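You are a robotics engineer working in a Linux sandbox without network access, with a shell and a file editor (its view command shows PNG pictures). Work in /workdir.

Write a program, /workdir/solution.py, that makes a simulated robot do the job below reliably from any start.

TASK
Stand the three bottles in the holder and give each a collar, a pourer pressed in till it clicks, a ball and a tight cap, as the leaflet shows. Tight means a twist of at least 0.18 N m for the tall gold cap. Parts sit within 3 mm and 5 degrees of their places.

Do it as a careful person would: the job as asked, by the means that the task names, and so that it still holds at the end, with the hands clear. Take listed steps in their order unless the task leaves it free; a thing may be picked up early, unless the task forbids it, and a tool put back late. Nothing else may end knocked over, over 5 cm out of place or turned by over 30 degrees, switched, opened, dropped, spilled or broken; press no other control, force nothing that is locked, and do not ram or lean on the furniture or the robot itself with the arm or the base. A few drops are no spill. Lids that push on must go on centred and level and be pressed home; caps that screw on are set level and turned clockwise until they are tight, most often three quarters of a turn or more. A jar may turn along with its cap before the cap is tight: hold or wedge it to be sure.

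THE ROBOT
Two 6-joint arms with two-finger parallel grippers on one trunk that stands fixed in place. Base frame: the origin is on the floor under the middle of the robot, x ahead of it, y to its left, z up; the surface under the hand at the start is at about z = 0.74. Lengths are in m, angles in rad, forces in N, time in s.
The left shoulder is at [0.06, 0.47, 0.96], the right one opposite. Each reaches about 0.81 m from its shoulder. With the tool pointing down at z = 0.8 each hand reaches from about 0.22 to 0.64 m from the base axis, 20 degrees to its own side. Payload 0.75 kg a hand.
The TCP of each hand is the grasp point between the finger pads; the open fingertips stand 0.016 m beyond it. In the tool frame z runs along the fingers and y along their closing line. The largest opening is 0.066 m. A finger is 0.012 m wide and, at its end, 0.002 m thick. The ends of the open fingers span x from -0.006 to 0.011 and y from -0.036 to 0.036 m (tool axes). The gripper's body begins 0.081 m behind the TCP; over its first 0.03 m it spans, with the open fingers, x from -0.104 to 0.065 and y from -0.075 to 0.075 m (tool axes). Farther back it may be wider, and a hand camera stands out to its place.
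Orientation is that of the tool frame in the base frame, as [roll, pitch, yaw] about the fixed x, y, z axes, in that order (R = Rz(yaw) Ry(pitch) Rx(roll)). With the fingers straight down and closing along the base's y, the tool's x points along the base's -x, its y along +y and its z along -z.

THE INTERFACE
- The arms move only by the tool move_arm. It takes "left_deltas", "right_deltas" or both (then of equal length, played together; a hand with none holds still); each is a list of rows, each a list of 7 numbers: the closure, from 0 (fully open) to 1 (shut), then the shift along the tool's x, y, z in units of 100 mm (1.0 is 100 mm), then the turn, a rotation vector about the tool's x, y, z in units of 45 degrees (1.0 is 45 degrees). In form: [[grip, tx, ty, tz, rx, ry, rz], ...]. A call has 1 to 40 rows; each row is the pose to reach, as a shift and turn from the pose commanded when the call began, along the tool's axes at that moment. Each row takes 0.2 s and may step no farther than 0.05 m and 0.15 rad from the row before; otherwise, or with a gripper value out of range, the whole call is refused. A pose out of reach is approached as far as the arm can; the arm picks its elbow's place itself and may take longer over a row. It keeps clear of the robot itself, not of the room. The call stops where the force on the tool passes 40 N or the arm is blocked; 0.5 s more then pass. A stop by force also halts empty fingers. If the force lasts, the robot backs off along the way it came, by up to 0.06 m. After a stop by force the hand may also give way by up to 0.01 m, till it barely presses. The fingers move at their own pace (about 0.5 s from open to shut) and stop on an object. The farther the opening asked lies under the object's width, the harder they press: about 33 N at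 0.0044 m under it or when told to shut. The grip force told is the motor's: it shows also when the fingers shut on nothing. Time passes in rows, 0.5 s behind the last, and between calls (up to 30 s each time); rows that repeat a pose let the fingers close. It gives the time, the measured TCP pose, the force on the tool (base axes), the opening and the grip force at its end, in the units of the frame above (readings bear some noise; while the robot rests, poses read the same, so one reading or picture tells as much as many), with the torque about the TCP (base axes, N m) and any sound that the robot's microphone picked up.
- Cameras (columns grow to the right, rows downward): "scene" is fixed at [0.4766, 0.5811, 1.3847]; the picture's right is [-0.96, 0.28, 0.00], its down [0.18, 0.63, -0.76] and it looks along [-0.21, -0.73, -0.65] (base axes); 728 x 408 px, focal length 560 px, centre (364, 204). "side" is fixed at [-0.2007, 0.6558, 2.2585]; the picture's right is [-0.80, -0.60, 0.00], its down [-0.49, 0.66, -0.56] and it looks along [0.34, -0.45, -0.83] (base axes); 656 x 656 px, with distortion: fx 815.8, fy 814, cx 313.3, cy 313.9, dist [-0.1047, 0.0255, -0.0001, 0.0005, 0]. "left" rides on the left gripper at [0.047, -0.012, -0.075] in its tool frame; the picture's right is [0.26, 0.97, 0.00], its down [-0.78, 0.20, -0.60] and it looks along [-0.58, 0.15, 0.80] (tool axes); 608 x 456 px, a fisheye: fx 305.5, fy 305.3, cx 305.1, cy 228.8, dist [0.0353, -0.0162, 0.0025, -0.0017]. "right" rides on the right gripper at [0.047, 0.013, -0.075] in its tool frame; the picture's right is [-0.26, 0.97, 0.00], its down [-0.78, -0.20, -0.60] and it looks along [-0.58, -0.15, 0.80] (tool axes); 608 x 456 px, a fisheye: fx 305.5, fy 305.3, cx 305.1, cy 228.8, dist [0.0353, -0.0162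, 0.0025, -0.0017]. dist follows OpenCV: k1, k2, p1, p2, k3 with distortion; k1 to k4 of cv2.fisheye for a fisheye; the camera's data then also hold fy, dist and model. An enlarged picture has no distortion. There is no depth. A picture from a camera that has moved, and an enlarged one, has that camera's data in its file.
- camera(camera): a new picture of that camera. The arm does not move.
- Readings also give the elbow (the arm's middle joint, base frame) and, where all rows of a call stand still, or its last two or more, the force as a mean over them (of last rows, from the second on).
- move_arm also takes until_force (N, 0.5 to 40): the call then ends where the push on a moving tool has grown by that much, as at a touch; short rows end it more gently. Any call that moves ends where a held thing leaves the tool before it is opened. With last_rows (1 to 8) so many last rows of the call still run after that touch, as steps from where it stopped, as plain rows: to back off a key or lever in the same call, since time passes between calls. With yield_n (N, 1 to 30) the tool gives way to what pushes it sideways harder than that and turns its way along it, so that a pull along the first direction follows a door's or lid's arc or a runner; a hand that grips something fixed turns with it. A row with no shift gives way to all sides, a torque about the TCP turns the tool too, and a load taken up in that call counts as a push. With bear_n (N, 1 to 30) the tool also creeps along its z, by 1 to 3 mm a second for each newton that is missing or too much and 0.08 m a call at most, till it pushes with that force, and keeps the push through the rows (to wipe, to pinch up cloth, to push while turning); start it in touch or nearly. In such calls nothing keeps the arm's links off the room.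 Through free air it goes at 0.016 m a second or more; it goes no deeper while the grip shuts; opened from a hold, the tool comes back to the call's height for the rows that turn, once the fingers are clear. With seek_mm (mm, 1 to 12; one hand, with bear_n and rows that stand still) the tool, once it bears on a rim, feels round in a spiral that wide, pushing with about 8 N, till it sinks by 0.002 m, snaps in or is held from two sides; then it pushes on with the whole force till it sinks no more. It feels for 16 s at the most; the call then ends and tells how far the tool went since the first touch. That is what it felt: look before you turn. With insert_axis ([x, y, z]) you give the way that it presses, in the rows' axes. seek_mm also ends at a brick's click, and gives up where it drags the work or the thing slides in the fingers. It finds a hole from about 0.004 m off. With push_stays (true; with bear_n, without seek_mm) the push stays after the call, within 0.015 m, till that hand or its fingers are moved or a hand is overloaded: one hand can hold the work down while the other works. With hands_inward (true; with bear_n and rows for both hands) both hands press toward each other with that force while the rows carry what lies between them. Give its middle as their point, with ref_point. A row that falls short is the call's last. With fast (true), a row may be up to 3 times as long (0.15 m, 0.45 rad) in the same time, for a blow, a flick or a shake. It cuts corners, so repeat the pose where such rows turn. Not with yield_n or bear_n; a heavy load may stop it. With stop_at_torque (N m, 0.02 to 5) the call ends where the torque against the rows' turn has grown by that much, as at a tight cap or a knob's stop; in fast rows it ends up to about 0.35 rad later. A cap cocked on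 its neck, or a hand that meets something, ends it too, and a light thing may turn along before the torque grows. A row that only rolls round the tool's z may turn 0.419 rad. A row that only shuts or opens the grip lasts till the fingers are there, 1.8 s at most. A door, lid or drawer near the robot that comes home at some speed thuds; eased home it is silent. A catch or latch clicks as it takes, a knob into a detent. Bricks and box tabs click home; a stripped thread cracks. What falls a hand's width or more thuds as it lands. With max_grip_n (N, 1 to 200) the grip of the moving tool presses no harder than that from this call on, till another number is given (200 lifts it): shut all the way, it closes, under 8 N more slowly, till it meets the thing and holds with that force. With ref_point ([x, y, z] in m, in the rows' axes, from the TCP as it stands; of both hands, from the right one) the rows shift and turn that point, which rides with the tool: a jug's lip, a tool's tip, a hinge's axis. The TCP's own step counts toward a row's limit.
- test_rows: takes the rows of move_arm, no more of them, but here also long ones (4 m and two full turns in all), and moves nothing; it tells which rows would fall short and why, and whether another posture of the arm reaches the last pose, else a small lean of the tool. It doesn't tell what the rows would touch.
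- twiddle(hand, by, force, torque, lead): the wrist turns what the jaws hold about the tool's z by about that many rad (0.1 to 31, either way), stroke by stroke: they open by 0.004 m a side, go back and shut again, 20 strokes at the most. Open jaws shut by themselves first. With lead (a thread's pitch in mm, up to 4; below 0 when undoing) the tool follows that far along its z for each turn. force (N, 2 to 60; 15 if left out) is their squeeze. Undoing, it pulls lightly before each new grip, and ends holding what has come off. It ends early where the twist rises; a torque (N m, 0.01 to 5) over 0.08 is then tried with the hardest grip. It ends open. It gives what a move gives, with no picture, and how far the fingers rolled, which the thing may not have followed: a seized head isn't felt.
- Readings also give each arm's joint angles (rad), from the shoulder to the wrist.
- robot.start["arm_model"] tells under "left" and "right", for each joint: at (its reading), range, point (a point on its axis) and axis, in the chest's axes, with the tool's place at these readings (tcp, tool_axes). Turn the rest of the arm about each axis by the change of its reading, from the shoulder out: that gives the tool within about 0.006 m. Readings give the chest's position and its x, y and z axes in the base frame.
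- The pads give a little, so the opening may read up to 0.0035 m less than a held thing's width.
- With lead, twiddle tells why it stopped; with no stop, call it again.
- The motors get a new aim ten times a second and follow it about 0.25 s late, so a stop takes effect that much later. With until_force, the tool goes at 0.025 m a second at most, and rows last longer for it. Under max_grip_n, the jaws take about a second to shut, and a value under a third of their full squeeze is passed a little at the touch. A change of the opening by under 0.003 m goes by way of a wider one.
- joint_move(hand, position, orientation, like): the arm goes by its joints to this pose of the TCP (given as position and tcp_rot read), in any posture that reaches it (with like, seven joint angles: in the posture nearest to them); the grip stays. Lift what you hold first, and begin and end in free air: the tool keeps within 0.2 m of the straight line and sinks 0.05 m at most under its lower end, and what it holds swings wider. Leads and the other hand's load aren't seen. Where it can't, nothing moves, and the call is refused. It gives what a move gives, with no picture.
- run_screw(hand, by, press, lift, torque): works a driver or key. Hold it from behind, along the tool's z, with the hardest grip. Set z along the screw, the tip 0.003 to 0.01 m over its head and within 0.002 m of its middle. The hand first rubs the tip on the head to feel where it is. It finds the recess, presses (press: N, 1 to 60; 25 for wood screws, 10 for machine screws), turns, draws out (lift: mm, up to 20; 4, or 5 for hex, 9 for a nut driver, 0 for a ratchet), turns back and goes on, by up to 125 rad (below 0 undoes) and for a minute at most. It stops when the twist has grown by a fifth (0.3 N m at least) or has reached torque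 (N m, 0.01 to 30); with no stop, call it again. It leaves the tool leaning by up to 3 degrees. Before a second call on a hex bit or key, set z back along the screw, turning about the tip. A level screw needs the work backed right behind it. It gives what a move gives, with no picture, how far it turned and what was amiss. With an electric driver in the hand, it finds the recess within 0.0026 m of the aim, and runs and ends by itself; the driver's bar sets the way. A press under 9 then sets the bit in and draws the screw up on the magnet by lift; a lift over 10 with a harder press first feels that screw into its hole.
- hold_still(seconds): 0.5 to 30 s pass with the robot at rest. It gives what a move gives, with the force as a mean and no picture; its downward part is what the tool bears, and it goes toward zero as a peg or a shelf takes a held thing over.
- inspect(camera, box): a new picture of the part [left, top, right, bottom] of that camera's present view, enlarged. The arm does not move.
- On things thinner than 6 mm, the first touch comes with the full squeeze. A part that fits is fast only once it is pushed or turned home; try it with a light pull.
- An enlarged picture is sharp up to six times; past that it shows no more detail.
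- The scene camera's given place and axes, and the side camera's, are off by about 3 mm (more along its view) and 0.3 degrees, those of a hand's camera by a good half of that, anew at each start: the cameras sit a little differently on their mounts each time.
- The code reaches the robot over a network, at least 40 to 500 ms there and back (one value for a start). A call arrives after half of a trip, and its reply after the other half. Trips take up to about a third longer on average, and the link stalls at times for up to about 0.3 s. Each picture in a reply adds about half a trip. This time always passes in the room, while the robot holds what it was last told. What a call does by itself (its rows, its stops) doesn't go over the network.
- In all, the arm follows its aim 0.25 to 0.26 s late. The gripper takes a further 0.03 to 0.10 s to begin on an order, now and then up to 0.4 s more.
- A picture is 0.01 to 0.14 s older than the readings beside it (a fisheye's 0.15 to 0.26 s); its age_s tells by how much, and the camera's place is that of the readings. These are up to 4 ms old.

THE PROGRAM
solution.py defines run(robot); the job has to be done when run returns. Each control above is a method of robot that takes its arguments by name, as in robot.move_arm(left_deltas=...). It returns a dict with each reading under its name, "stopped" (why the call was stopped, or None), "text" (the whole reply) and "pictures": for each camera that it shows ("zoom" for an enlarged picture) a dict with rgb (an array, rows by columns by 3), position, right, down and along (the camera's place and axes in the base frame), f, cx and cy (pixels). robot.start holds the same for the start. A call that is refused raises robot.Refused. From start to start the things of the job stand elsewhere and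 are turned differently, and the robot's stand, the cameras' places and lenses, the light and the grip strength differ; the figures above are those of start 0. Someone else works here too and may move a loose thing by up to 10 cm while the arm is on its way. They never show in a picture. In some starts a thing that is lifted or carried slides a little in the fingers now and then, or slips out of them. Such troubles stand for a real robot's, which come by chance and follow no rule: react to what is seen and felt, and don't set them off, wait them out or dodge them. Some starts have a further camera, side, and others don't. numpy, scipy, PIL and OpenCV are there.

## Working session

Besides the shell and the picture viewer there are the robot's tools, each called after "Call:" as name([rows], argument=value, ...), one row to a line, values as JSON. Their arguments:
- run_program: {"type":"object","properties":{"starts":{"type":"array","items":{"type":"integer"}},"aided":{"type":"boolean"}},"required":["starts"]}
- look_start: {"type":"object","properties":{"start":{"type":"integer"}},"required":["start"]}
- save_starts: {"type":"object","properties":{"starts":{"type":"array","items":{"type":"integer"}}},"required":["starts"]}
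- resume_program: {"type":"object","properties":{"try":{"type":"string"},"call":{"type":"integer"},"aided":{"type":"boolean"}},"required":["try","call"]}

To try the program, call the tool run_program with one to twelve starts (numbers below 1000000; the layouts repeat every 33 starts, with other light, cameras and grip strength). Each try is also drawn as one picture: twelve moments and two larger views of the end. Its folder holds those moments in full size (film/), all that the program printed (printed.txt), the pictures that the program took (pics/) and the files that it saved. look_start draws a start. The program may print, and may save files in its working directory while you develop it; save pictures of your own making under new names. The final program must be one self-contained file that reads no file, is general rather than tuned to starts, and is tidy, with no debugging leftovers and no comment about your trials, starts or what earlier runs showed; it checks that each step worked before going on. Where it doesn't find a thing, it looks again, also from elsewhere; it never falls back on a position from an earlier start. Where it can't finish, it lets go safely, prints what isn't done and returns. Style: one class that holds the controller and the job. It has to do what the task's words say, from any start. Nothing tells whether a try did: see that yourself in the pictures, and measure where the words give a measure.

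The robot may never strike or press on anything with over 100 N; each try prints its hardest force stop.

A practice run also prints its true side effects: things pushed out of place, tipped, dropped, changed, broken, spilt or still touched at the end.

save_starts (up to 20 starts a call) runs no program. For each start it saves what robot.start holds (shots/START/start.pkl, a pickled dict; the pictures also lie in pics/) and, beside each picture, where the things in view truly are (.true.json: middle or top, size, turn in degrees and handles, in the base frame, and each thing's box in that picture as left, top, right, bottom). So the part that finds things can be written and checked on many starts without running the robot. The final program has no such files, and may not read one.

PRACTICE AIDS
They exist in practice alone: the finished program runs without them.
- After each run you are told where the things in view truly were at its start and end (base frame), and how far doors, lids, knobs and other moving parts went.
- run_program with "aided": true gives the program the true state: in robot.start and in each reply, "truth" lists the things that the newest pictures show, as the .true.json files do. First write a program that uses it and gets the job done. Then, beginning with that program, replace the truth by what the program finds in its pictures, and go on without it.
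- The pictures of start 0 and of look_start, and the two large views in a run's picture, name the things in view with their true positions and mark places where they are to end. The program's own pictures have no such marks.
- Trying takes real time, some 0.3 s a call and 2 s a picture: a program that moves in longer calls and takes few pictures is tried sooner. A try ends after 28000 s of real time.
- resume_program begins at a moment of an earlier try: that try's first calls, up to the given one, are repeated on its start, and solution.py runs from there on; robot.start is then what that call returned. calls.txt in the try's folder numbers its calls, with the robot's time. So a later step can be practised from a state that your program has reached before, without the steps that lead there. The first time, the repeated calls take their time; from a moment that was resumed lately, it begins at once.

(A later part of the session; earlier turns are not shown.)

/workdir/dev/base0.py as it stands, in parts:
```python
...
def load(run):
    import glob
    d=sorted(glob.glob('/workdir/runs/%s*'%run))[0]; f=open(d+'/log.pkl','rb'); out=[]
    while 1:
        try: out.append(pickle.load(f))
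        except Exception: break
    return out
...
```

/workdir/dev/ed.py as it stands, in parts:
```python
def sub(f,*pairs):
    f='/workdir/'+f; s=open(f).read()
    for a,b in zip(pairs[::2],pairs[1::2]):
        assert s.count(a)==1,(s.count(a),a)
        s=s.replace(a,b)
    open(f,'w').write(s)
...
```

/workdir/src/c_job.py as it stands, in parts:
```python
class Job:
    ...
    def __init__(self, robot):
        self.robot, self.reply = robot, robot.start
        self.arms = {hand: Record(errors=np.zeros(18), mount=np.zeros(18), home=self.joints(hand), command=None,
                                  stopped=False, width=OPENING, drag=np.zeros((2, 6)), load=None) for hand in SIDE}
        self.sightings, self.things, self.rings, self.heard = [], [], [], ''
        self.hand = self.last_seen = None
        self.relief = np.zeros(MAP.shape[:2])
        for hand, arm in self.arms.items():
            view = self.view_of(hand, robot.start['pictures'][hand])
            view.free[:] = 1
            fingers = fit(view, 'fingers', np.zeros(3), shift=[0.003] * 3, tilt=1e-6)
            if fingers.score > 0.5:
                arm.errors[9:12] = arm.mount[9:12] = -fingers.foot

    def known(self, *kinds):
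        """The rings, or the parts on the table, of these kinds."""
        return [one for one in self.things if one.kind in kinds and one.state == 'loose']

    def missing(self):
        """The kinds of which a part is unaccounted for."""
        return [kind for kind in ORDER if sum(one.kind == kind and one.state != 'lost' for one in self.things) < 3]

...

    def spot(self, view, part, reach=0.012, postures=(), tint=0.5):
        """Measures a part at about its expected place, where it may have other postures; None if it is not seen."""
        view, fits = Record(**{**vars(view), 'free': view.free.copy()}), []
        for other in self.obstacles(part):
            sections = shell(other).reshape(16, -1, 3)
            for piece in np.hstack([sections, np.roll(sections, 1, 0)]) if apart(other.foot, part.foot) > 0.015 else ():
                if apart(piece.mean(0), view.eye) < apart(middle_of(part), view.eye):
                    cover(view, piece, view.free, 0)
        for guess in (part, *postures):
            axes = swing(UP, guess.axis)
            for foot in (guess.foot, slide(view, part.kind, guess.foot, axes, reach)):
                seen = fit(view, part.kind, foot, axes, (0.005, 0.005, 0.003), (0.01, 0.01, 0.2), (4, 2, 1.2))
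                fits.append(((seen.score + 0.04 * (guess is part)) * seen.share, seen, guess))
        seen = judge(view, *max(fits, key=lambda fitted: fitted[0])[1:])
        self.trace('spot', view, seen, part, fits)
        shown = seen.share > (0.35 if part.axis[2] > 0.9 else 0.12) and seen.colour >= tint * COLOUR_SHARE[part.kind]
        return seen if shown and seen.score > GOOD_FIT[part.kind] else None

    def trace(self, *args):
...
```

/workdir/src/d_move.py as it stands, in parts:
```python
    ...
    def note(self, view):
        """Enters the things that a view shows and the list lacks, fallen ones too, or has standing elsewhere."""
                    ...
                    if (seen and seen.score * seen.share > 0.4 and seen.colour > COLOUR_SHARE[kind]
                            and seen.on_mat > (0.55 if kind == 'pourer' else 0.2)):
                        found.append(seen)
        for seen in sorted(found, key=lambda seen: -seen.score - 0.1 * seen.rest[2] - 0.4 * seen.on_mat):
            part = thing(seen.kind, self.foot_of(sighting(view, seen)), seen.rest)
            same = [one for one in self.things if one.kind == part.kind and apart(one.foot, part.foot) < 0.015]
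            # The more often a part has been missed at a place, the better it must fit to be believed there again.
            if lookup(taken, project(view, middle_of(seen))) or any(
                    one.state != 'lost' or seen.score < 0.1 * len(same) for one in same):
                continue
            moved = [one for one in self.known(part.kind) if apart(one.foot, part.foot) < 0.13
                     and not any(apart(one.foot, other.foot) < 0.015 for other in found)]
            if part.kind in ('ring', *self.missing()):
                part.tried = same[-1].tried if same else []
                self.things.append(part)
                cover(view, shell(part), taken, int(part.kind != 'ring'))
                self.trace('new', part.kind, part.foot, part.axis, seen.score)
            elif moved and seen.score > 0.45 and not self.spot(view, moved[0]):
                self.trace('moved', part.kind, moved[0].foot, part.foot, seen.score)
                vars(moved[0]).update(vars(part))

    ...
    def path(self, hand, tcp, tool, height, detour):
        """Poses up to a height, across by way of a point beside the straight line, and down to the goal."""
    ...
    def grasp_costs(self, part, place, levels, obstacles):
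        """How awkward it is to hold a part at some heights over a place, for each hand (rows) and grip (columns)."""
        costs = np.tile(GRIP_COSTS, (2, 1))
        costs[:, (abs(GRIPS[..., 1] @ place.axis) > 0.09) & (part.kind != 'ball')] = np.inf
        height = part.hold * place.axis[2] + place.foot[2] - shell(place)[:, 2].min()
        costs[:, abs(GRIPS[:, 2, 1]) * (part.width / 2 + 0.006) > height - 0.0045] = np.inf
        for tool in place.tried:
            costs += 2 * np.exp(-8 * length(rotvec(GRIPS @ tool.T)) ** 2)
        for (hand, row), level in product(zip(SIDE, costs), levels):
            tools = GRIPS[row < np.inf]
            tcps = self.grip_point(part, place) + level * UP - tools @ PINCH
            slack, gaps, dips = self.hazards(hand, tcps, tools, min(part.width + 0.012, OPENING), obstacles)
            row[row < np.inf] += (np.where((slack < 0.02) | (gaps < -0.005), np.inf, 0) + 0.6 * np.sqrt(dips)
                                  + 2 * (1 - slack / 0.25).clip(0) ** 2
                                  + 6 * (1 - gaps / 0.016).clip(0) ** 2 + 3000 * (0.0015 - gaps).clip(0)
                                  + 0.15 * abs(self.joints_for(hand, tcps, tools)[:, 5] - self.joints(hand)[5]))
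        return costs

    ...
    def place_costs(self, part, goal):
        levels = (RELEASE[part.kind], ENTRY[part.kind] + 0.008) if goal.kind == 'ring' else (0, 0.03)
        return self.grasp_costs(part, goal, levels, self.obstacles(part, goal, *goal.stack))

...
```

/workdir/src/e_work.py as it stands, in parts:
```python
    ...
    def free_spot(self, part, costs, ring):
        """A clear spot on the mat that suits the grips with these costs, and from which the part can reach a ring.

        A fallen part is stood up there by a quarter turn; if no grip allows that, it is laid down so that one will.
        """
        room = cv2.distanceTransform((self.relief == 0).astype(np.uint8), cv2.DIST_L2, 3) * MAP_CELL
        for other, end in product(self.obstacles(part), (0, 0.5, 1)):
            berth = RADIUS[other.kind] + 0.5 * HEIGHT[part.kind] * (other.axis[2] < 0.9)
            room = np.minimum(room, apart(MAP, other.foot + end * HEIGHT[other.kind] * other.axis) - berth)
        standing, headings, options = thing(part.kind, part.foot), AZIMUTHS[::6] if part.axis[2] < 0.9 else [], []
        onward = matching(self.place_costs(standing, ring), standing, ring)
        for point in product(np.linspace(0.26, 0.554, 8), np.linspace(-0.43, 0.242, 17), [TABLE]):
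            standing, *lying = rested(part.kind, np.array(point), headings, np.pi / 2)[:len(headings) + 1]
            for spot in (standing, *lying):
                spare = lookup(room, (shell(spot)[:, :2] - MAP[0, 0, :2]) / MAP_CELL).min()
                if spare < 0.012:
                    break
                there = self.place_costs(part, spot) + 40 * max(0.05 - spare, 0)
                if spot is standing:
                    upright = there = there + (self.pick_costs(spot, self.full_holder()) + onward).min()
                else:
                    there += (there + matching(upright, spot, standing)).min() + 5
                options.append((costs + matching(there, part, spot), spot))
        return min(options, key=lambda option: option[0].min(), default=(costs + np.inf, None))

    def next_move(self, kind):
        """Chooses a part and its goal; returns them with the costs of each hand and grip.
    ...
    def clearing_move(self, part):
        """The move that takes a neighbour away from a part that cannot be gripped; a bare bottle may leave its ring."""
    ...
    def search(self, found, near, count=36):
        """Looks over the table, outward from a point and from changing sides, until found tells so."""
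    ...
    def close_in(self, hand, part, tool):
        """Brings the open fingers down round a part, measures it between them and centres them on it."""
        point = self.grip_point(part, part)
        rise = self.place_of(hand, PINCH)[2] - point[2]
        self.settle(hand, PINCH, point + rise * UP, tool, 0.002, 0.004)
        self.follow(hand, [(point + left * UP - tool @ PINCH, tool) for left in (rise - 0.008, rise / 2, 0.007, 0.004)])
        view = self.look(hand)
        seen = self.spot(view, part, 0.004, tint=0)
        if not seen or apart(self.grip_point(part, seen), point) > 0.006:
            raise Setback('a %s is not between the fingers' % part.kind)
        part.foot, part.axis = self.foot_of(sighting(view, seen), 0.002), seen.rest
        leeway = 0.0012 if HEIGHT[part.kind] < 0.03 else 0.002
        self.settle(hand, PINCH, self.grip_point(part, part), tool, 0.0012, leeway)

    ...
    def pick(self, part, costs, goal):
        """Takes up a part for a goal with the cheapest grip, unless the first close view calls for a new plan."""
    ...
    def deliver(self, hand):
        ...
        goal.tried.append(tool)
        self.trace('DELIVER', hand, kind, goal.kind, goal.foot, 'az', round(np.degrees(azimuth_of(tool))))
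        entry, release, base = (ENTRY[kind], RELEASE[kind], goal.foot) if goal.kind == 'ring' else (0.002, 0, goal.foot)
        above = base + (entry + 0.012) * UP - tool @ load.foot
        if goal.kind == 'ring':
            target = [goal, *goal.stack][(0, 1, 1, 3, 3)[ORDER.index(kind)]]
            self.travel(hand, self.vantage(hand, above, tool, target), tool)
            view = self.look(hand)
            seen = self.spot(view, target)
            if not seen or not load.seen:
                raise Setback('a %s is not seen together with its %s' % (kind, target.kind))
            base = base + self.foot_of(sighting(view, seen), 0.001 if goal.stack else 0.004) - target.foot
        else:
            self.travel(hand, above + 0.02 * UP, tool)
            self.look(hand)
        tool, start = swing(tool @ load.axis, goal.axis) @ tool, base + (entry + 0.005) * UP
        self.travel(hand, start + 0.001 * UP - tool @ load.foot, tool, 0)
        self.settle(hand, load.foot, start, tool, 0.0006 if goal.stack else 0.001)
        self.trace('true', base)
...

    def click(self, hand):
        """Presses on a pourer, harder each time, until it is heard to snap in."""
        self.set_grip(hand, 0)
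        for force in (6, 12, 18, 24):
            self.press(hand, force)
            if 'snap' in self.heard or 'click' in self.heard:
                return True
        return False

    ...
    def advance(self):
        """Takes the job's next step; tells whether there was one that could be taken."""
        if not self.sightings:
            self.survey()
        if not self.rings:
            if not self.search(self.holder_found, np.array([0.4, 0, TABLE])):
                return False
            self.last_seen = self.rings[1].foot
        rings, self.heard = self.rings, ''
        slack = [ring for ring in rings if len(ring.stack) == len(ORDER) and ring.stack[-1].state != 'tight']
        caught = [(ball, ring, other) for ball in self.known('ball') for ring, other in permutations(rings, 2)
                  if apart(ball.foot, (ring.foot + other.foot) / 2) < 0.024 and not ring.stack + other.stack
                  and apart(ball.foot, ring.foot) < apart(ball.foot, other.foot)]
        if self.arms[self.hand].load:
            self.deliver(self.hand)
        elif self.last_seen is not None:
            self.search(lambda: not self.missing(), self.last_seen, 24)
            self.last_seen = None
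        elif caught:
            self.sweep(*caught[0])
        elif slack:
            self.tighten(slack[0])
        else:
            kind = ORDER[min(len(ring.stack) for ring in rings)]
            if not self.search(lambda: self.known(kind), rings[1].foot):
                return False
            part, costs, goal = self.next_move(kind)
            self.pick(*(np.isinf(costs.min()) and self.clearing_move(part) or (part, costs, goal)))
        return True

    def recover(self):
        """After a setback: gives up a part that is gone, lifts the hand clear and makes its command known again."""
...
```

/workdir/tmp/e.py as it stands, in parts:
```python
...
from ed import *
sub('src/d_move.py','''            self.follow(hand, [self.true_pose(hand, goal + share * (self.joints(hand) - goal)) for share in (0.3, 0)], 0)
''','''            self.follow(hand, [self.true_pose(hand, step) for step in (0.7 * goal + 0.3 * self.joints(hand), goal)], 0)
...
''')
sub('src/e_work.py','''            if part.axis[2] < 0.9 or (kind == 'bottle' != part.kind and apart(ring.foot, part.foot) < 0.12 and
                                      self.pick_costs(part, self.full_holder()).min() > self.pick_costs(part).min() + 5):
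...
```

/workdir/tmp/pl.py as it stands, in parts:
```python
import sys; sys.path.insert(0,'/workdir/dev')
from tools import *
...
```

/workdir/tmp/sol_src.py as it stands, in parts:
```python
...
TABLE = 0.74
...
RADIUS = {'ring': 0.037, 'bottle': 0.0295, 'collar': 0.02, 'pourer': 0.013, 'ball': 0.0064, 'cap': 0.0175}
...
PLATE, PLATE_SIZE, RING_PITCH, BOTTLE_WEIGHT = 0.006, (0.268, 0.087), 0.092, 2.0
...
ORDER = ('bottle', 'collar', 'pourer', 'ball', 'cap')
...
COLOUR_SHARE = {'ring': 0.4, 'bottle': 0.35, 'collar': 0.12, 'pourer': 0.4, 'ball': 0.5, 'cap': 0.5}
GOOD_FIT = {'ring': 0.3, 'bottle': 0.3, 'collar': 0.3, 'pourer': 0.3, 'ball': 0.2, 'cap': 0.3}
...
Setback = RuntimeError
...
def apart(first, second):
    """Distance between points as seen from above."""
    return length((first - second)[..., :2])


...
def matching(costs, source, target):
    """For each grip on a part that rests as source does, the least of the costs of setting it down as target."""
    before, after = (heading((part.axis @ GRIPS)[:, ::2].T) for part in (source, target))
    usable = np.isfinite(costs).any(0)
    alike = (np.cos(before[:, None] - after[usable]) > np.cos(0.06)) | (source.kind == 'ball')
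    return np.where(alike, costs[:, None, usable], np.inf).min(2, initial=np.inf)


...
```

```bash
cd /workdir && cat src/b_see.py
```

```text
def cover(view, points, image, value, margin=0):
    """Paints the area that the convex hull of some points takes up in a view."""
    ahead = points[(points - view.eye) @ view.axes[2] > 0]
    if len(ahead):
        hull = cv2.convexHull(np.round(project(view, ahead) - 0.5).astype(np.int32))
        cv2.fillConvexPoly(image, hull, value)
        cv2.polylines(image, [hull], True, value, max(2 * margin, 1))
    return image


def shell(part):
    """Points all round the surface of a part, in sixteen sections."""
    if part.kind == 'ball':
        corners = [RADIUS['ball'] * np.array([np.sin(a), 0, 1 - np.cos(a)]) for a in np.linspace(0.2, 2.94, 6)]
    else:
        corners = [(r / 1e3, 0, z / 1e3) for profile in PROFILES[part.kind] for r, z, _ in profile]
    points = np.einsum('nij,mj->nmi', spin(2, np.arange(16) * np.pi / 8), corners).reshape(-1, 3)
    return part.foot + points @ swing(UP, part.axis).T


def colours_of(image):
    """For the mat and for each kind of part, which pixels could be showing it."""
    hue, purity, light = np.moveaxis(cv2.cvtColor(image / 255, cv2.COLOR_RGB2HSV), -1, 0)
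    green = (hue > 80) & (hue < 178) & (purity > 0.13) & (light > 0.14)
    pale = (purity < 0.25) & (light > 0.28)
    return {'mat': green, 'ball': green, 'ring': pale, 'pourer': pale,
            'bottle': ((hue > 330) | (hue < 15)) & (purity > 0.4),
            'collar': (hue > 195) & (hue < 275) & (purity > 0.15),
            'cap': (hue > 25) & (hue < 80) & (purity > 0.45) | (image[..., :2].min(2) > 235)}


def judge(view, part, guess):
    """Adds to a fitted part how it rests, how much of it has its colour, and how much of its surroundings is mat."""
    part.level, part.rest = guess.foot[2], spin(2, heading(part.axis) - heading(guess.axis)) @ guess.axis
    area, wider = (cover(view, shell(part), np.zeros_like(view.free), 1, margin) & view.free for margin in (0, 6))
    part.colour = view.colours[part.kind][area > 0].sum() / max(area.sum(), 1)
    part.on_mat = view.colours['mat'][wider > area].sum() / max((wider > area).sum(), 1)
    return part


def candidates(view, kind, fallen=False, reach=0.45, cell=0.0015):
    """Places on the table where the picture shows a standing part's rims, or the colour of a ball or fallen part."""
    level = TABLE + (PLATE if kind == 'ring' else 0)
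    ticks = np.arange(-reach, reach, cell)
    grid = np.stack(np.broadcast_arrays(view.eye[0] + ticks, view.eye[1] + ticks[:, None], level), -1)
    height, radii = RIMS[kind]
    pixels = (project(view, grid + (RADIUS[kind] if fallen else height) * UP) - 0.5).astype(np.float32)
    plan, tint, mat, free = (cv2.remap(layer.astype(np.float32), pixels, None, cv2.INTER_LINEAR)
                             for layer in (view.image, view.colours[kind], view.colours['mat'], view.free))
    if kind == 'ball':
        green = (plan[..., 1] - plan[..., 0]) / (plan[..., 1] + 40)
        around = cv2.circle(np.zeros((17, 17), np.uint8), (8, 8), 8, 1)
        score = 6 * (cv2.GaussianBlur(green, (0, 0), 2) - cv2.dilate(cv2.GaussianBlur(green, (0, 0), 1), around)) * free
    elif fallen:
        inner, outer = (cv2.GaussianBlur((tint + 1 - mat) * free, (0, 0), share * RADIUS[kind] / cell)
                        for share in (0.75, 1.3))
        score = 2 * (inner - outer)
    else:
        ticks = np.arange(-28, 29) * cell
        offset = ticks + 1j * ticks[:, None]
        ring = sum(np.exp(-0.5 * ((abs(offset) - radius) / 0.001) ** 2) for radius in radii)
        ring = ring / ring.sum() * np.exp(2j * np.angle(offset))
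        field = grain(plan) * free
        score = cv2.filter2D(field.real, -1, ring.real) + cv2.filter2D(field.imag, -1, ring.imag)
    score *= cv2.blur(tint, (int(1.8 * RADIUS[kind] / cell) | 1,) * 2) > 0.6 * COLOUR_SHARE[kind]
    peaks = (score >= cv2.dilate(score, np.ones((21, 21), np.uint8))) & (score > 0.25)
    return grid[peaks][np.argsort(-score[peaks])[:7]]


def detect(view, kinds, tilt=0.01):
    """All standing parts of these kinds that a view shows well."""
    found = []
    for kind in kinds:
        for foot in candidates(view, kind):
            doubt = 0.002 + tilt * length(foot - view.eye)
            part = judge(view, fit(view, kind, foot, EYE, (0.02, 0.02, doubt), tilt, (3, 1.8, 1.1)), thing(kind, foot))
            if (part.score > GOOD_FIT[kind] and part.share > 0.75 and part.colour > COLOUR_SHARE[kind]
                    and (part.on_mat > 0.25 or kind in ('ring', 'ball'))):
                found.append(part)
    found.sort(key=lambda part: -RADIUS[part.kind] * part.score)
    kept, taken = [], np.zeros_like(view.free)
    for part in found:
        if not lookup(taken, project(view, middle_of(part))):
            kept.append(part)
            cover(view, shell(part), taken, int(part.kind != 'ring'))
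    return kept


def thing(kind, foot, axis=UP):
    """A part or a ring; a fallen part is held by its widest middle, and tried lists the grips that have failed."""
    hold, width = (GRIP_HEIGHT[kind], GRIP_WIDTH.get(kind)) if axis[2] > 0.9 else (HEIGHT[kind] / 2, 2 * RADIUS[kind])
    return Record(kind=kind, foot=foot, axis=axis, hold=hold, width=width, state='loose', stack=[], tried=[],
                  charted=False)


def rested(kind, point, headings, tilt=None):
    """A part at a point of the table in the ways it can rest: standing, lying towards some headings, on its head."""
    lying = attitude(np.array(headings), np.pi - (tilt or LYING_TILT[kind]))[..., 2] if kind in LYING_TILT else ()
    axes = [UP, *lying] + [-UP] * (kind in ('collar', 'pourer', 'cap'))
    parts = [thing(kind, point - HEIGHT[kind] / 2 * axis, axis) for axis in axes]
    for part in parts:
        part.foot[2] += point[2] - shell(part)[:, 2].min()
    return parts


def middle_of(part):
    """The point on a part's axis at which it is held when it stands."""
    return part.foot + part.axis * GRIP_HEIGHT[part.kind]


def headroom(part):
    """How far the fingers must rise from their hold on a part to be well above it."""
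    return shell(part)[:, 2].max() - part.foot[2] - part.hold * part.axis[2] + 0.022


def matching(costs, source, target):
    """For each grip on a part that rests as source does, the least of the costs of setting it down as target."""
    before, after = (heading((part.axis @ GRIPS)[:, ::2].T) for part in (source, target))
    usable = np.isfinite(costs).any(0)
    alike = (np.cos(before[:, None] - after[usable]) > np.cos(0.06)) | (source.kind == 'ball')
    return np.where(alike, costs[:, None, usable], np.inf).min(2, initial=np.inf)


def sighting(view, part):
    """A fitted part as a measurement in the camera's frame; sightings with one mark are of the same place."""
    ray = middle_of(part) - view.eye
    spread = 2 * part.doubt[:3, :3] + (0.0002 ** 2 + 0.0015 ** 2 * ray @ ray) * EYE + 0.008 ** 2 * np.outer(ray, ray)
    return Record(hand=view.hand, joints=view.joints, point=view.axes @ ray, spread=spread, kind=part.kind, mark=None,
                  level=part.level + GRIP_HEIGHT[part.kind] * part.rest[2], axis=part.rest, score=part.score)
```

```bash
cd /workdir && cp -r src bak/src_034 && cat > tmp/e1.py <<'EOF'
import sys; sys.path.insert(0,'/workdir/dev')
from ed import *
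sub('src/e_work.py',
"and apart(ball.foot, ring.foot) < apart(ball.foot, other.foot)]",
"and apart(ball.foot, ring.foot) < apart(ball.foot, other.foot) < 0.8 * RING_PITCH]",
"        if part.kind == 'ball':\n            seen.level = TABLE + PLATE / 2",
"        if part.kind == 'ball' and not part.charted:\n            seen.level = TABLE + PLATE / 2",
"self.spot(view, part, 0.004, tint=0)","self.spot(view, part, 0.004, lenient=True)")
sub('src/c_job.py',
"postures=(), tint=0.5):","postures=(), lenient=False):",
"""        shown = seen.share > (0.35 if part.axis[2] > 0.9 else 0.12) and seen.colour >= tint * COLOUR_SHARE[part.kind]
        return seen if shown and seen.score > GOOD_FIT[part.kind] else None
""",
"""        shown = seen.share > (0.35 if part.axis[2] > 0.9 else 0.12) and seen.score > 0.7 * GOOD_FIT[part.kind]
        sure = seen.score > GOOD_FIT[part.kind] and seen.colour > 0.5 * COLOUR_SHARE[part.kind]
        return seen if shown and (sure or lenient) else None
""")
sub('src/d_move.py',
"seen.score < 0.1 * len(same) for one in same","seen.score < min(0.1 * len(same), 0.6) for one in same",
"+ 2 * (1 - slack / 0.25).clip(0) ** 2","+ 4 * (1 - slack / 0.25).clip(0) ** 2")
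EOF
python tmp/e1.py && cat tmp/pl.py && cat tmp/after.txt | head -50 && cat tmp/st.py && cat dev/tail.py
```

```text
import sys; sys.path.insert(0,'/workdir/dev')
from tools import *
L=load('011_start0'); R=pickle.load(open('/workdir/tmp/rings.pkl','rb'))
for i in (map(int,sys.argv[1:]) if sys.argv[1:] else range(23)):
    j=Job(Fake(L)); T=things(i); rest=[c for (n,c),t in T.items() if n=='ball rest' and t['yaw']==-90]
    if i in(3,10,16): mid={3:np.array([.415,-.202,.746]),10:np.array([.459,-.2,.746]),16:R[16][0]}[i]
    else: mid=np.array([rest[0][0]-.124,rest[0][1]+.032,.746])
    j.things=[thing('ring',mid+[0,d,0]) for d in(-.092,0,.092)]+[thing(NAMES[n],np.array([*c[:2],t['foot_top_z'][0]])) for (n,c),t in T.items() if n in NAMES]
    j.relief[(abs(MAP[...,0]-mid[0])<.05)&(abs(MAP[...,1]-mid[1])<.15)]=.006
    j.relief[(abs(MAP[...,0]-mid[0]-.124)<.025)&(abs(MAP[...,1]-mid[1]+.032)<.085)]=.012
    j.rings=j.known('ring'); out=[]; done=set(); rng=np.random.default_rng(i); t0=time.time()
    for step in range(40):
        rings=j.known('ring'); k=min(len(r.stack) for r in rings)
        if k==5: break
        if not j.known(ORDER[k]):
            for r in rings:
                if len(r.stack)==k: r.stack.append(thing(ORDER[k],r.foot))
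            continue
        if os.environ.get('F') and k not in done and k!=3:
            done.add(k); p=j.known(ORDER[k])[0]
            while 1:
                q=rested(p.kind,np.r_[p.foot[:2]+rng.normal(0,.05,2),TABLE],[rng.uniform(0,6.3)])[-1 if rng.random()<.3 else 1]
                if min(apart(shell(q),o.foot).min()-RADIUS[o.kind] for o in j.obstacles(p))>0 and shell(q)[:,0].min()>.19: break
            vars(p).update(vars(q)); out.append('\n  FALL %s %s'%(p.kind,p.axis.round(1)))
        part,costs,goal=j.next_move(ORDER[k])
        if np.isinf(costs.min()): out.append('CLEAR'); part,costs,goal=j.clearing_move(part) or (part,costs,goal)
        s,l=np.unravel_index(costs.argmin(),costs.shape); l//=36; j.hand=list(SIDE)[s]
        if costs.min()>(20 if os.environ.get('F') else 5) or goal.kind!='ring': out.append('%s%s(%.2f,%.2f)%s l%d %.1f'%(part.kind[:3],j.hand[0].upper(),*part.foot[:2],'' if goal is None or goal.kind=='ring' else '>(%.2f,%.2f)%s'%(*goal.foot[:2],'U' if goal.axis[2]>.9 else 'L'),round(np.degrees(LEANS[l])),costs.min()))
        if np.isinf(costs.min()): part.state='lost'; continue
        if goal.kind=='ring': part.foot=goal.foot+SEAT[part.kind]*UP; part.state='fitted'; goal.stack.append(part)
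        else: vars(part).update(vars(thing(part.kind,goal.foot,goal.axis)))
    print(i,'%.0fs'%(time.time()-t0),' | '.join(out),[(h[0],round(np.degrees(l)),float(round(a-b,1))) for h,l,a,b in map(j.stroke_range,rings) if l or a-b<5],flush=True)
0  []
1 capR(0.47,-0.15)>(0.34,-0.35)U l0 0.1 | botL(0.52,0.06) l32 6.1 [('r', 8, 2.2)]
2  []
3 botR(0.55,-0.03) l32 6.0 | botL(0.32,0.16) l32 7.0 []
4 balR(0.31,-0.20)>(0.55,-0.39)U l0 1.3 | balR(0.36,-0.05)>(0.55,-0.30)U l-10 5.0 []
5 balR(0.27,-0.00)>(0.55,-0.39)U l0 0.1 | botL(0.47,0.08) l32 6.5 []
6 balR(0.43,-0.15)>(0.43,-0.43)U l0 14.0 | botL(0.59,0.17) l32 6.6 | balL(0.51,0.07) l0 5.1 | balR(0.39,-0.33) l40 8.5 []
7 colR(0.27,-0.13)>(0.51,-0.39)U l0 0.0 []
8 pouR(0.28,-0.17)>(0.51,-0.30)U l0 0.0 | botR(0.29,0.14) l24 5.9 []
9 pouL(0.44,0.05)>(0.51,0.24)U l-20 3.8 []
10 botL(0.53,0.14) l40 8.8 | botL(0.35,0.24)>(0.30,-0.01)U l0 0.0 []
11 balR(0.36,-0.10)>(0.47,-0.39)U l0 3.3 | botL(0.30,0.24)>(0.26,0.03)U l0 1.1 []
12 balR(0.37,-0.06)>(0.51,-0.39)U l0 14.8 | colR(0.21,-0.48) l-20 7.2 []
13 botL(0.53,0.31) l32 6.6 [('r', 8, 2.2)]
14  []
15 botL(0.57,0.14) l32 6.1 [('r', 8, 2.2)]
16 botL(0.40,0.10) l24 5.4 | botR(0.25,0.16) l24 6.3 []
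17 balL(0.28,0.08)>(0.43,0.24)U l-20 2.8 | pouR(0.43,-0.08)>(0.30,-0.26)U l0 0.0 []
18  [('r', 24, 2.0)]
19 balR(0.27,-0.08)>(0.55,-0.35)U l0 0.1 | botL(0.35,0.16) l32 8.0 | pouL(0.55,0.03) l24 5.7 | balR(0.19,-0.13) l24 12.2 []
20 balL(0.44,0.06)>(0.30,0.24)U l8 1.7 | pouR(0.43,-0.01)>(0.43,-0.30)U l-10 2.7 | botR(0.56,0.01) l40 8.9 []
21 botL(0.46,0.09) l32 6.1 | balL(0.58,0.03) l40 6.5 | capR(0.59,-0.06) l32 6.7 [('r', 8, 2.2)]
22 balR(0.56,-0.06)>(0.34,-0.30)U l24 3.6 | pouR(0.54,-0.02)>(0.30,0.03)U l24 6.5 | botR(0.37,0.13) l32 6.2 | botL(0.58,0.18) l32 6.4 | botR(0.51,0.06) l40 8.8 [('r', 8, 2.8)]
import sys; sys.path.insert(0,'/workdir/dev')
from tools import *
def state(run,n):
    L=load(run); j=Job.__new__(Job); vars(j).update(pickle.load(open('/workdir/runs/%s/state%d.pkl'%(run,n),'rb'))); j.robot=Fake(L); j.rings=j.known('ring'); j.relief=j.relief.astype(float)
    j.reply=[r for k,name,kw,r in L if k<=n and 'left_position' in r][-1]; j.L={k:(name,kw,r) for k,name,kw,r in L}
    return j
def view_at(j,n):
    name,kw,r=j.L[n]; j.reply=[j.L[k][2] for k in range(n+1) if 'left_position' in j.L[k][2]][-1]; return j.located(j.view_of(kw['camera'],pic_of(r)))


# ---- development only ----
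import pickle as _pk, time as _tm
np.set_printoptions(precision=3,suppress=True,linewidth=200)
class Logged:
    def __init__(s,robot):
        s._r=robot; s.start=robot.start; s.Refused=robot.Refused; s._f=open('log.pkl','wb'); s.n=0; s.truth=robot.start.get('truth'); s._t=open('trace.txt','w'); s.t=0; s.t0=_tm.time()
        s._dump('start',{},robot.start)
    def _dump(s,name,kw,r):
        r=dict(r); r['pictures']={c:{a:(b if a!='rgb' else cv2.imencode('.png',b,[cv2.IMWRITE_PNG_COMPRESSION,1])[1]) for a,b in p.items()} for c,p in r.get('pictures',{}).items()}
        _pk.dump((s.n,name,kw,r),s._f); s._f.flush()
    def say(s,*a): print(s.n,'%.0f/%.0f'%(s.t,_tm.time()-s.t0),*a,file=s._t,flush=True)
    def __getattr__(s,name):
        def call(**kw):
            r=getattr(s._r,name)(**kw); s.n+=1; s._dump(name,kw,r); s.t=r.get('time',s.t)
            if name=='camera': s.truth=r.get('truth')
            extra=[l for l in r['text'].split('\n') if l.strip() and not l.startswith(('left_','right_','time','chest','left joints','right joints','stops so far'))]
            if extra and name not in('camera','inspect','test_rows'): s.say('TEXT',name,' | '.join(extra)[:400])
            return r
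        return call
NAMES={'small red bottle':'bottle','neck collar':'collar','pourer':'pourer','valve ball':'ball','tall gold cap':'cap'}
def mm(v): return np.round(np.asarray(v)*1e3,1)
class Dev(Job):
    shots=True; probe=True
    def advance(s):
        s.save('state%d'%s.robot.n); return Job.advance(s)
    def say(s,*a): s.robot.say(*a)
    def trace(s,what,*a):
        if what in('held','spot'):
            v,f=a[:2]
            if what=='held': s.say('held',f.kind,'mid',mm(middle_of(f)),'axis',f.axis,'score %.2f share %.2f'%(f.score,f.share))
            else: s.say('spot',f.kind,a[2].foot,'d',mm(f.foot-a[2].foot),'score %.2f share %.2f col %.2f'%(f.score,f.share,f.colour),*([f.rest,np.array([x[0] for x in a[3]]).reshape(-1,2).max(1).round(2)[:4]] if len(a[3])>2 else []))
            if s.shots:
                if not hasattr(v,'im'): v.im=v.image.astype(np.uint8)
                for u,w in zip(f.pixels,f.weights):
                    if 0<=u[0]<608 and 0<=u[1]<456: v.im[int(u[1]),int(u[0])]=(0,255,255) if w>0.3 else (255,0,255)
                cv2.imwrite('v%03d.jpg'%s.robot.n,v.im[...,::-1],[cv2.IMWRITE_JPEG_QUALITY,92])
        elif what=='follow':
            h,goal,rising,moving=a; s.say('  follow',h[0],'miss',np.round((goal-s.joints(h))*1e3),''.join('-+'[r] if m else '.' for r,m in zip(rising,moving)),'F',s.reply[h+'_contact_force'],'w',s.reply[h+'_gripper_width'])
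        elif what=='settle': s.say(' settle',mm(a[1]))
        elif what=='lower': s.say(' lower',mm(a[1]),'left',mm(a[2]))
        elif what=='route': s.last_route='cost %.2f h %.3f via %s gap %.0f slack %.2f dips %d'%(a[0],a[1],a[2],a[3].min()*1e3,a[4].min(),a[5].max())
        elif what=='true':
            if s.robot.start.get('truth') and s.probe: s.true(a[0])
        elif what=='turn':
            h,cap,az,tilt,tw,push=a; x=''
            if s.robot.start.get('truth') and push and s.probe:
                s.robot.camera(camera=h); T={t['name'][-3:]:t for t in s.robot.truth if t['name'][-3:] in('cap','tle') and apart(np.array(t['centre']),cap.foot)<.04}
                if len(T)==2: x='bottle %s tilt %s cap %s rel %s'%(T['tle']['yaw'],T['tle']['tilt'],T['cap']['centre'],(T['tle']['yaw']-T['cap']['yaw'])%360)
            s.say('turn az %.2f tilt %.3f twist %.2f lag %.3f push %s Fz %s'%(az,tilt,tw,s.arms[h].command[5]-s.joints(h)[5],push,s.reply[h+'_contact_force'][2]),mm(s.place_of(h,PINCH)-middle_of(cap)),s.reply[h+'_gripper_width'],x)
        else: s.say(what,*a)
    def route(s,*a):
        t=_tm.time(); r=Job.route(s,*a); s.say(' route',a[0],a[1],s.last_route,len(r),'rows %.1fs'%(_tm.time()-t)); return r
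    def true(s,xy,cam='scene'):
        if cam: s.robot.camera(camera=cam)
        s.say('TRUE',[(NAMES.get(t['name']),t.get('centre'),t['yaw'],t['tilt'],t['foot_top_z']) for t in s.robot.truth or [] if length(np.array(t.get('centre',t.get('top'))[:2])-xy[:2])<.04])
    def save(s,name):
        _pk.dump({k:v for k,v in vars(s).items() if k not in('robot','reply','sightings')}|{'sightings':[1]*len(s.sightings),'relief':s.relief.astype(np.float16)},open('%s.pkl'%name,'wb'))
    @classmethod
    def resume(cls,robot,name,first=None):
        s=cls.__new__(cls); vars(s).update(_pk.load(open('/workdir/runs/%s.pkl'%name,'rb'))); s.rings=getattr(s,'rings',s.known('ring')); s.robot=Logged(robot); P=_pk.load(open('/workdir/runs/%s/log.pkl'%(first or name.split('/')[0]),'rb'))[3]['pictures']
        s.robot.start=dict(robot.start,truth=robot.start.get('truth') or ('truth' in robot.start),pictures={c:dict(p,rgb=cv2.imdecode(p['rgb'],1)) for c,p in P.items()}); s.relief=s.relief.astype(float); s.reply=s.robot.hold_still(seconds=.5); return s
def run(robot):
    Dev(Logged(robot)).run()
```

```bash
cd /workdir && cat > tmp/e2.py <<'EOF'
import sys; sys.path.insert(0,'/workdir/dev')
from ed import *
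sub('src/e_work.py',
"""        onward = matching(self.place_costs(standing, ring), standing, ring)
""",
"""        onward = matching(self.place_costs(standing, ring), standing, ring)
        traffic = np.reshape([np.linspace(bottle.foot, self.rings[1].foot, 9)
                              for bottle in self.known('bottle') if bottle is not part], (-1, 3))
""",
"""                there = self.place_costs(part, spot) + 40 * max(0.05 - spare, 0)
""",
"""                there = (self.place_costs(part, spot) + 40 * max(0.05 - spare, 0)
                         + 20 * (0.15 - apart(traffic, spot.foot).min(initial=0.15)))
""",
"""        A fallen part is stood up there by a quarter turn; if no grip allows that, it is laid down so that one will.
""",
"""        A fallen part is stood up there by a quarter turn; if no grip allows that, it is laid down so that one will.
        The spot keeps off the ways along which bottles are still to be carried.
""",
"""            seen = self.spot(view, target)
            if not seen or not load.seen:
""",
"""            if not goal.stack:
                self.check_empty(view, load)
            seen = self.spot(view, target)
            if not seen or not load.seen:
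""",
"""    def click(self, hand):
""",
"""    def check_empty(self, view, load):
        \"\"\"Sends a bottle back to the mat if a part lies in the ring that it is meant for.\"\"\"
        self.note(view)
        if any(apart(part.foot, load.goal.foot) < RADIUS['bottle'] for part in self.known(*ORDER)):
            load.tries = 3
            raise Setback('a ring is not empty')

    def click(self, hand):
""",
"""        else:
            kind = ORDER[min(len(ring.stack) for ring in rings)]
            if not self.search(lambda: self.known(kind), rings[1].foot):
                return False
            part, costs, goal = self.next_move(kind)
            self.pick(*(np.isinf(costs.min()) and self.clearing_move(part) or (part, costs, goal)))
        return True
""",
"""        elif not due:
            return False
        elif self.search(lambda: self.known(due[0]), rings[1].foot):
            part, costs, goal = self.next_move(due[0])
            self.pick(*(np.isinf(costs.min()) and self.clearing_move(part) or (part, costs, goal)))
        else:
            self.used_up.add(due[0])
        return True
""",
"""        caught = [(ball""",
"""        due = [kind for level, kind in enumerate(ORDER)
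               if kind not in self.used_up and any(len(ring.stack) == level for ring in rings)]
        caught = [(ball""")
sub('src/c_job.py',"self.sightings, self.things, self.rings, self.heard = [], [], [], ''","self.sightings, self.things, self.rings, self.used_up, self.heard = [], [], [], set(), ''")
sub('src/d_move.py',"            if part.kind in ('ring', *self.missing()):","            if part.kind in ('ring', *self.missing()) or seen.score > 0.6 and not moved:")
sub('dev/tail.py',"s.rings=getattr(s,'rings',s.known('ring'));","s.rings=getattr(s,'rings',s.known('ring')); s.used_up=set();")
EOF
python tmp/e2.py && sh dev/mk.sh && cd tmp && export OMP_NUM_THREADS=1 && (python pl.py 0 1 2 3 4 5 6 7 8 9 10 11 > a1.txt & python pl.py 12 13 14 15 16 17 18 19 20 21 22 > a2.txt; wait; cat a1.txt a2.txt)
```

```text
0 3s  []
1 9s capR(0.47,-0.15)>(0.34,-0.35)U l0 0.1 | botL(0.52,0.06) l32 6.1 [('r', 8, 2.2)]
2 3s  []
3 3s botR(0.55,-0.03) l32 6.0 | botL(0.32,0.16) l32 7.4 []
4 18s balR(0.31,-0.20)>(0.55,-0.39)U l0 1.3 | balR(0.36,-0.05)>(0.55,-0.30)U l-10 5.0 []
5 13s balR(0.27,-0.00)>(0.55,-0.39)U l0 0.1 | botL(0.47,0.08) l32 6.8 []
6 13s balR(0.43,-0.15)>(0.43,-0.43)U l0 14.0 | botL(0.59,0.17) l32 6.7 | balL(0.51,0.07) l0 5.5 | balR(0.39,-0.33) l40 8.5 []
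7 9s colR(0.27,-0.13)>(0.51,-0.39)U l0 0.0 []
8 10s pouR(0.28,-0.17)>(0.51,-0.30)U l0 0.0 | botR(0.29,0.14) l32 6.5 []
9 10s pouL(0.44,0.05)>(0.55,0.24)U l-20 3.9 []
10 21s balR(0.54,-0.19)>(0.26,-0.22)U l0 0.2 | botL(0.53,0.14) l40 8.9 | botL(0.35,0.24)>(0.30,-0.01)U l0 0.0 | balR(0.50,0.05) l32 5.9 []
11 20s balR(0.36,-0.10)>(0.47,-0.39)U l0 3.3 | botL(0.30,0.24)>(0.26,0.03)U l0 1.1 []
12 10s balR(0.37,-0.06)>(0.51,-0.39)U l0 14.8 | colR(0.21,-0.48) l-20 7.3 []
13 3s botL(0.53,0.31) l32 6.6 [('r', 8, 2.2)]
14 3s  []
15 3s botL(0.57,0.14) l32 6.1 [('r', 8, 2.2)]
16 3s botR(0.25,0.16) l32 6.0 | botR(0.40,0.10) l32 6.0 []
17 19s balL(0.28,0.08)>(0.55,0.24)U l-20 3.9 | pouR(0.43,-0.08)>(0.30,-0.26)U l0 0.0 []
18 4s  [('r', 24, 2.0)]
19 13s balR(0.27,-0.08)>(0.55,-0.35)U l0 0.1 | botR(0.35,0.16) l40 8.8 | pouL(0.55,0.03) l24 6.6 | balR(0.19,-0.13) l24 12.2 []
20 17s balL(0.44,0.06)>(0.30,0.24)U l8 2.1 | pouR(0.43,-0.01)>(0.43,-0.30)U l16 2.9 | botR(0.56,0.01) l40 8.9 []
21 3s botL(0.46,0.09) l32 6.1 | balL(0.58,0.03) l40 7.3 | capR(0.59,-0.06) l32 7.2 [('r', 8, 2.2)]
22 21s balR(0.56,-0.06)>(0.34,-0.30)U l32 4.1 | pouR(0.54,-0.02)>(0.30,-0.18)U l24 7.7 | botR(0.37,0.13) l32 6.3 | botL(0.58,0.18) l32 6.4 | botR(0.51,0.06) l40 8.9 [('r', 8, 2.8)]
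```

```bash
cd /workdir && df -h /workdir | tail -1
```

```text
/dev/vda        252G  8.1G   74G  10% /
```

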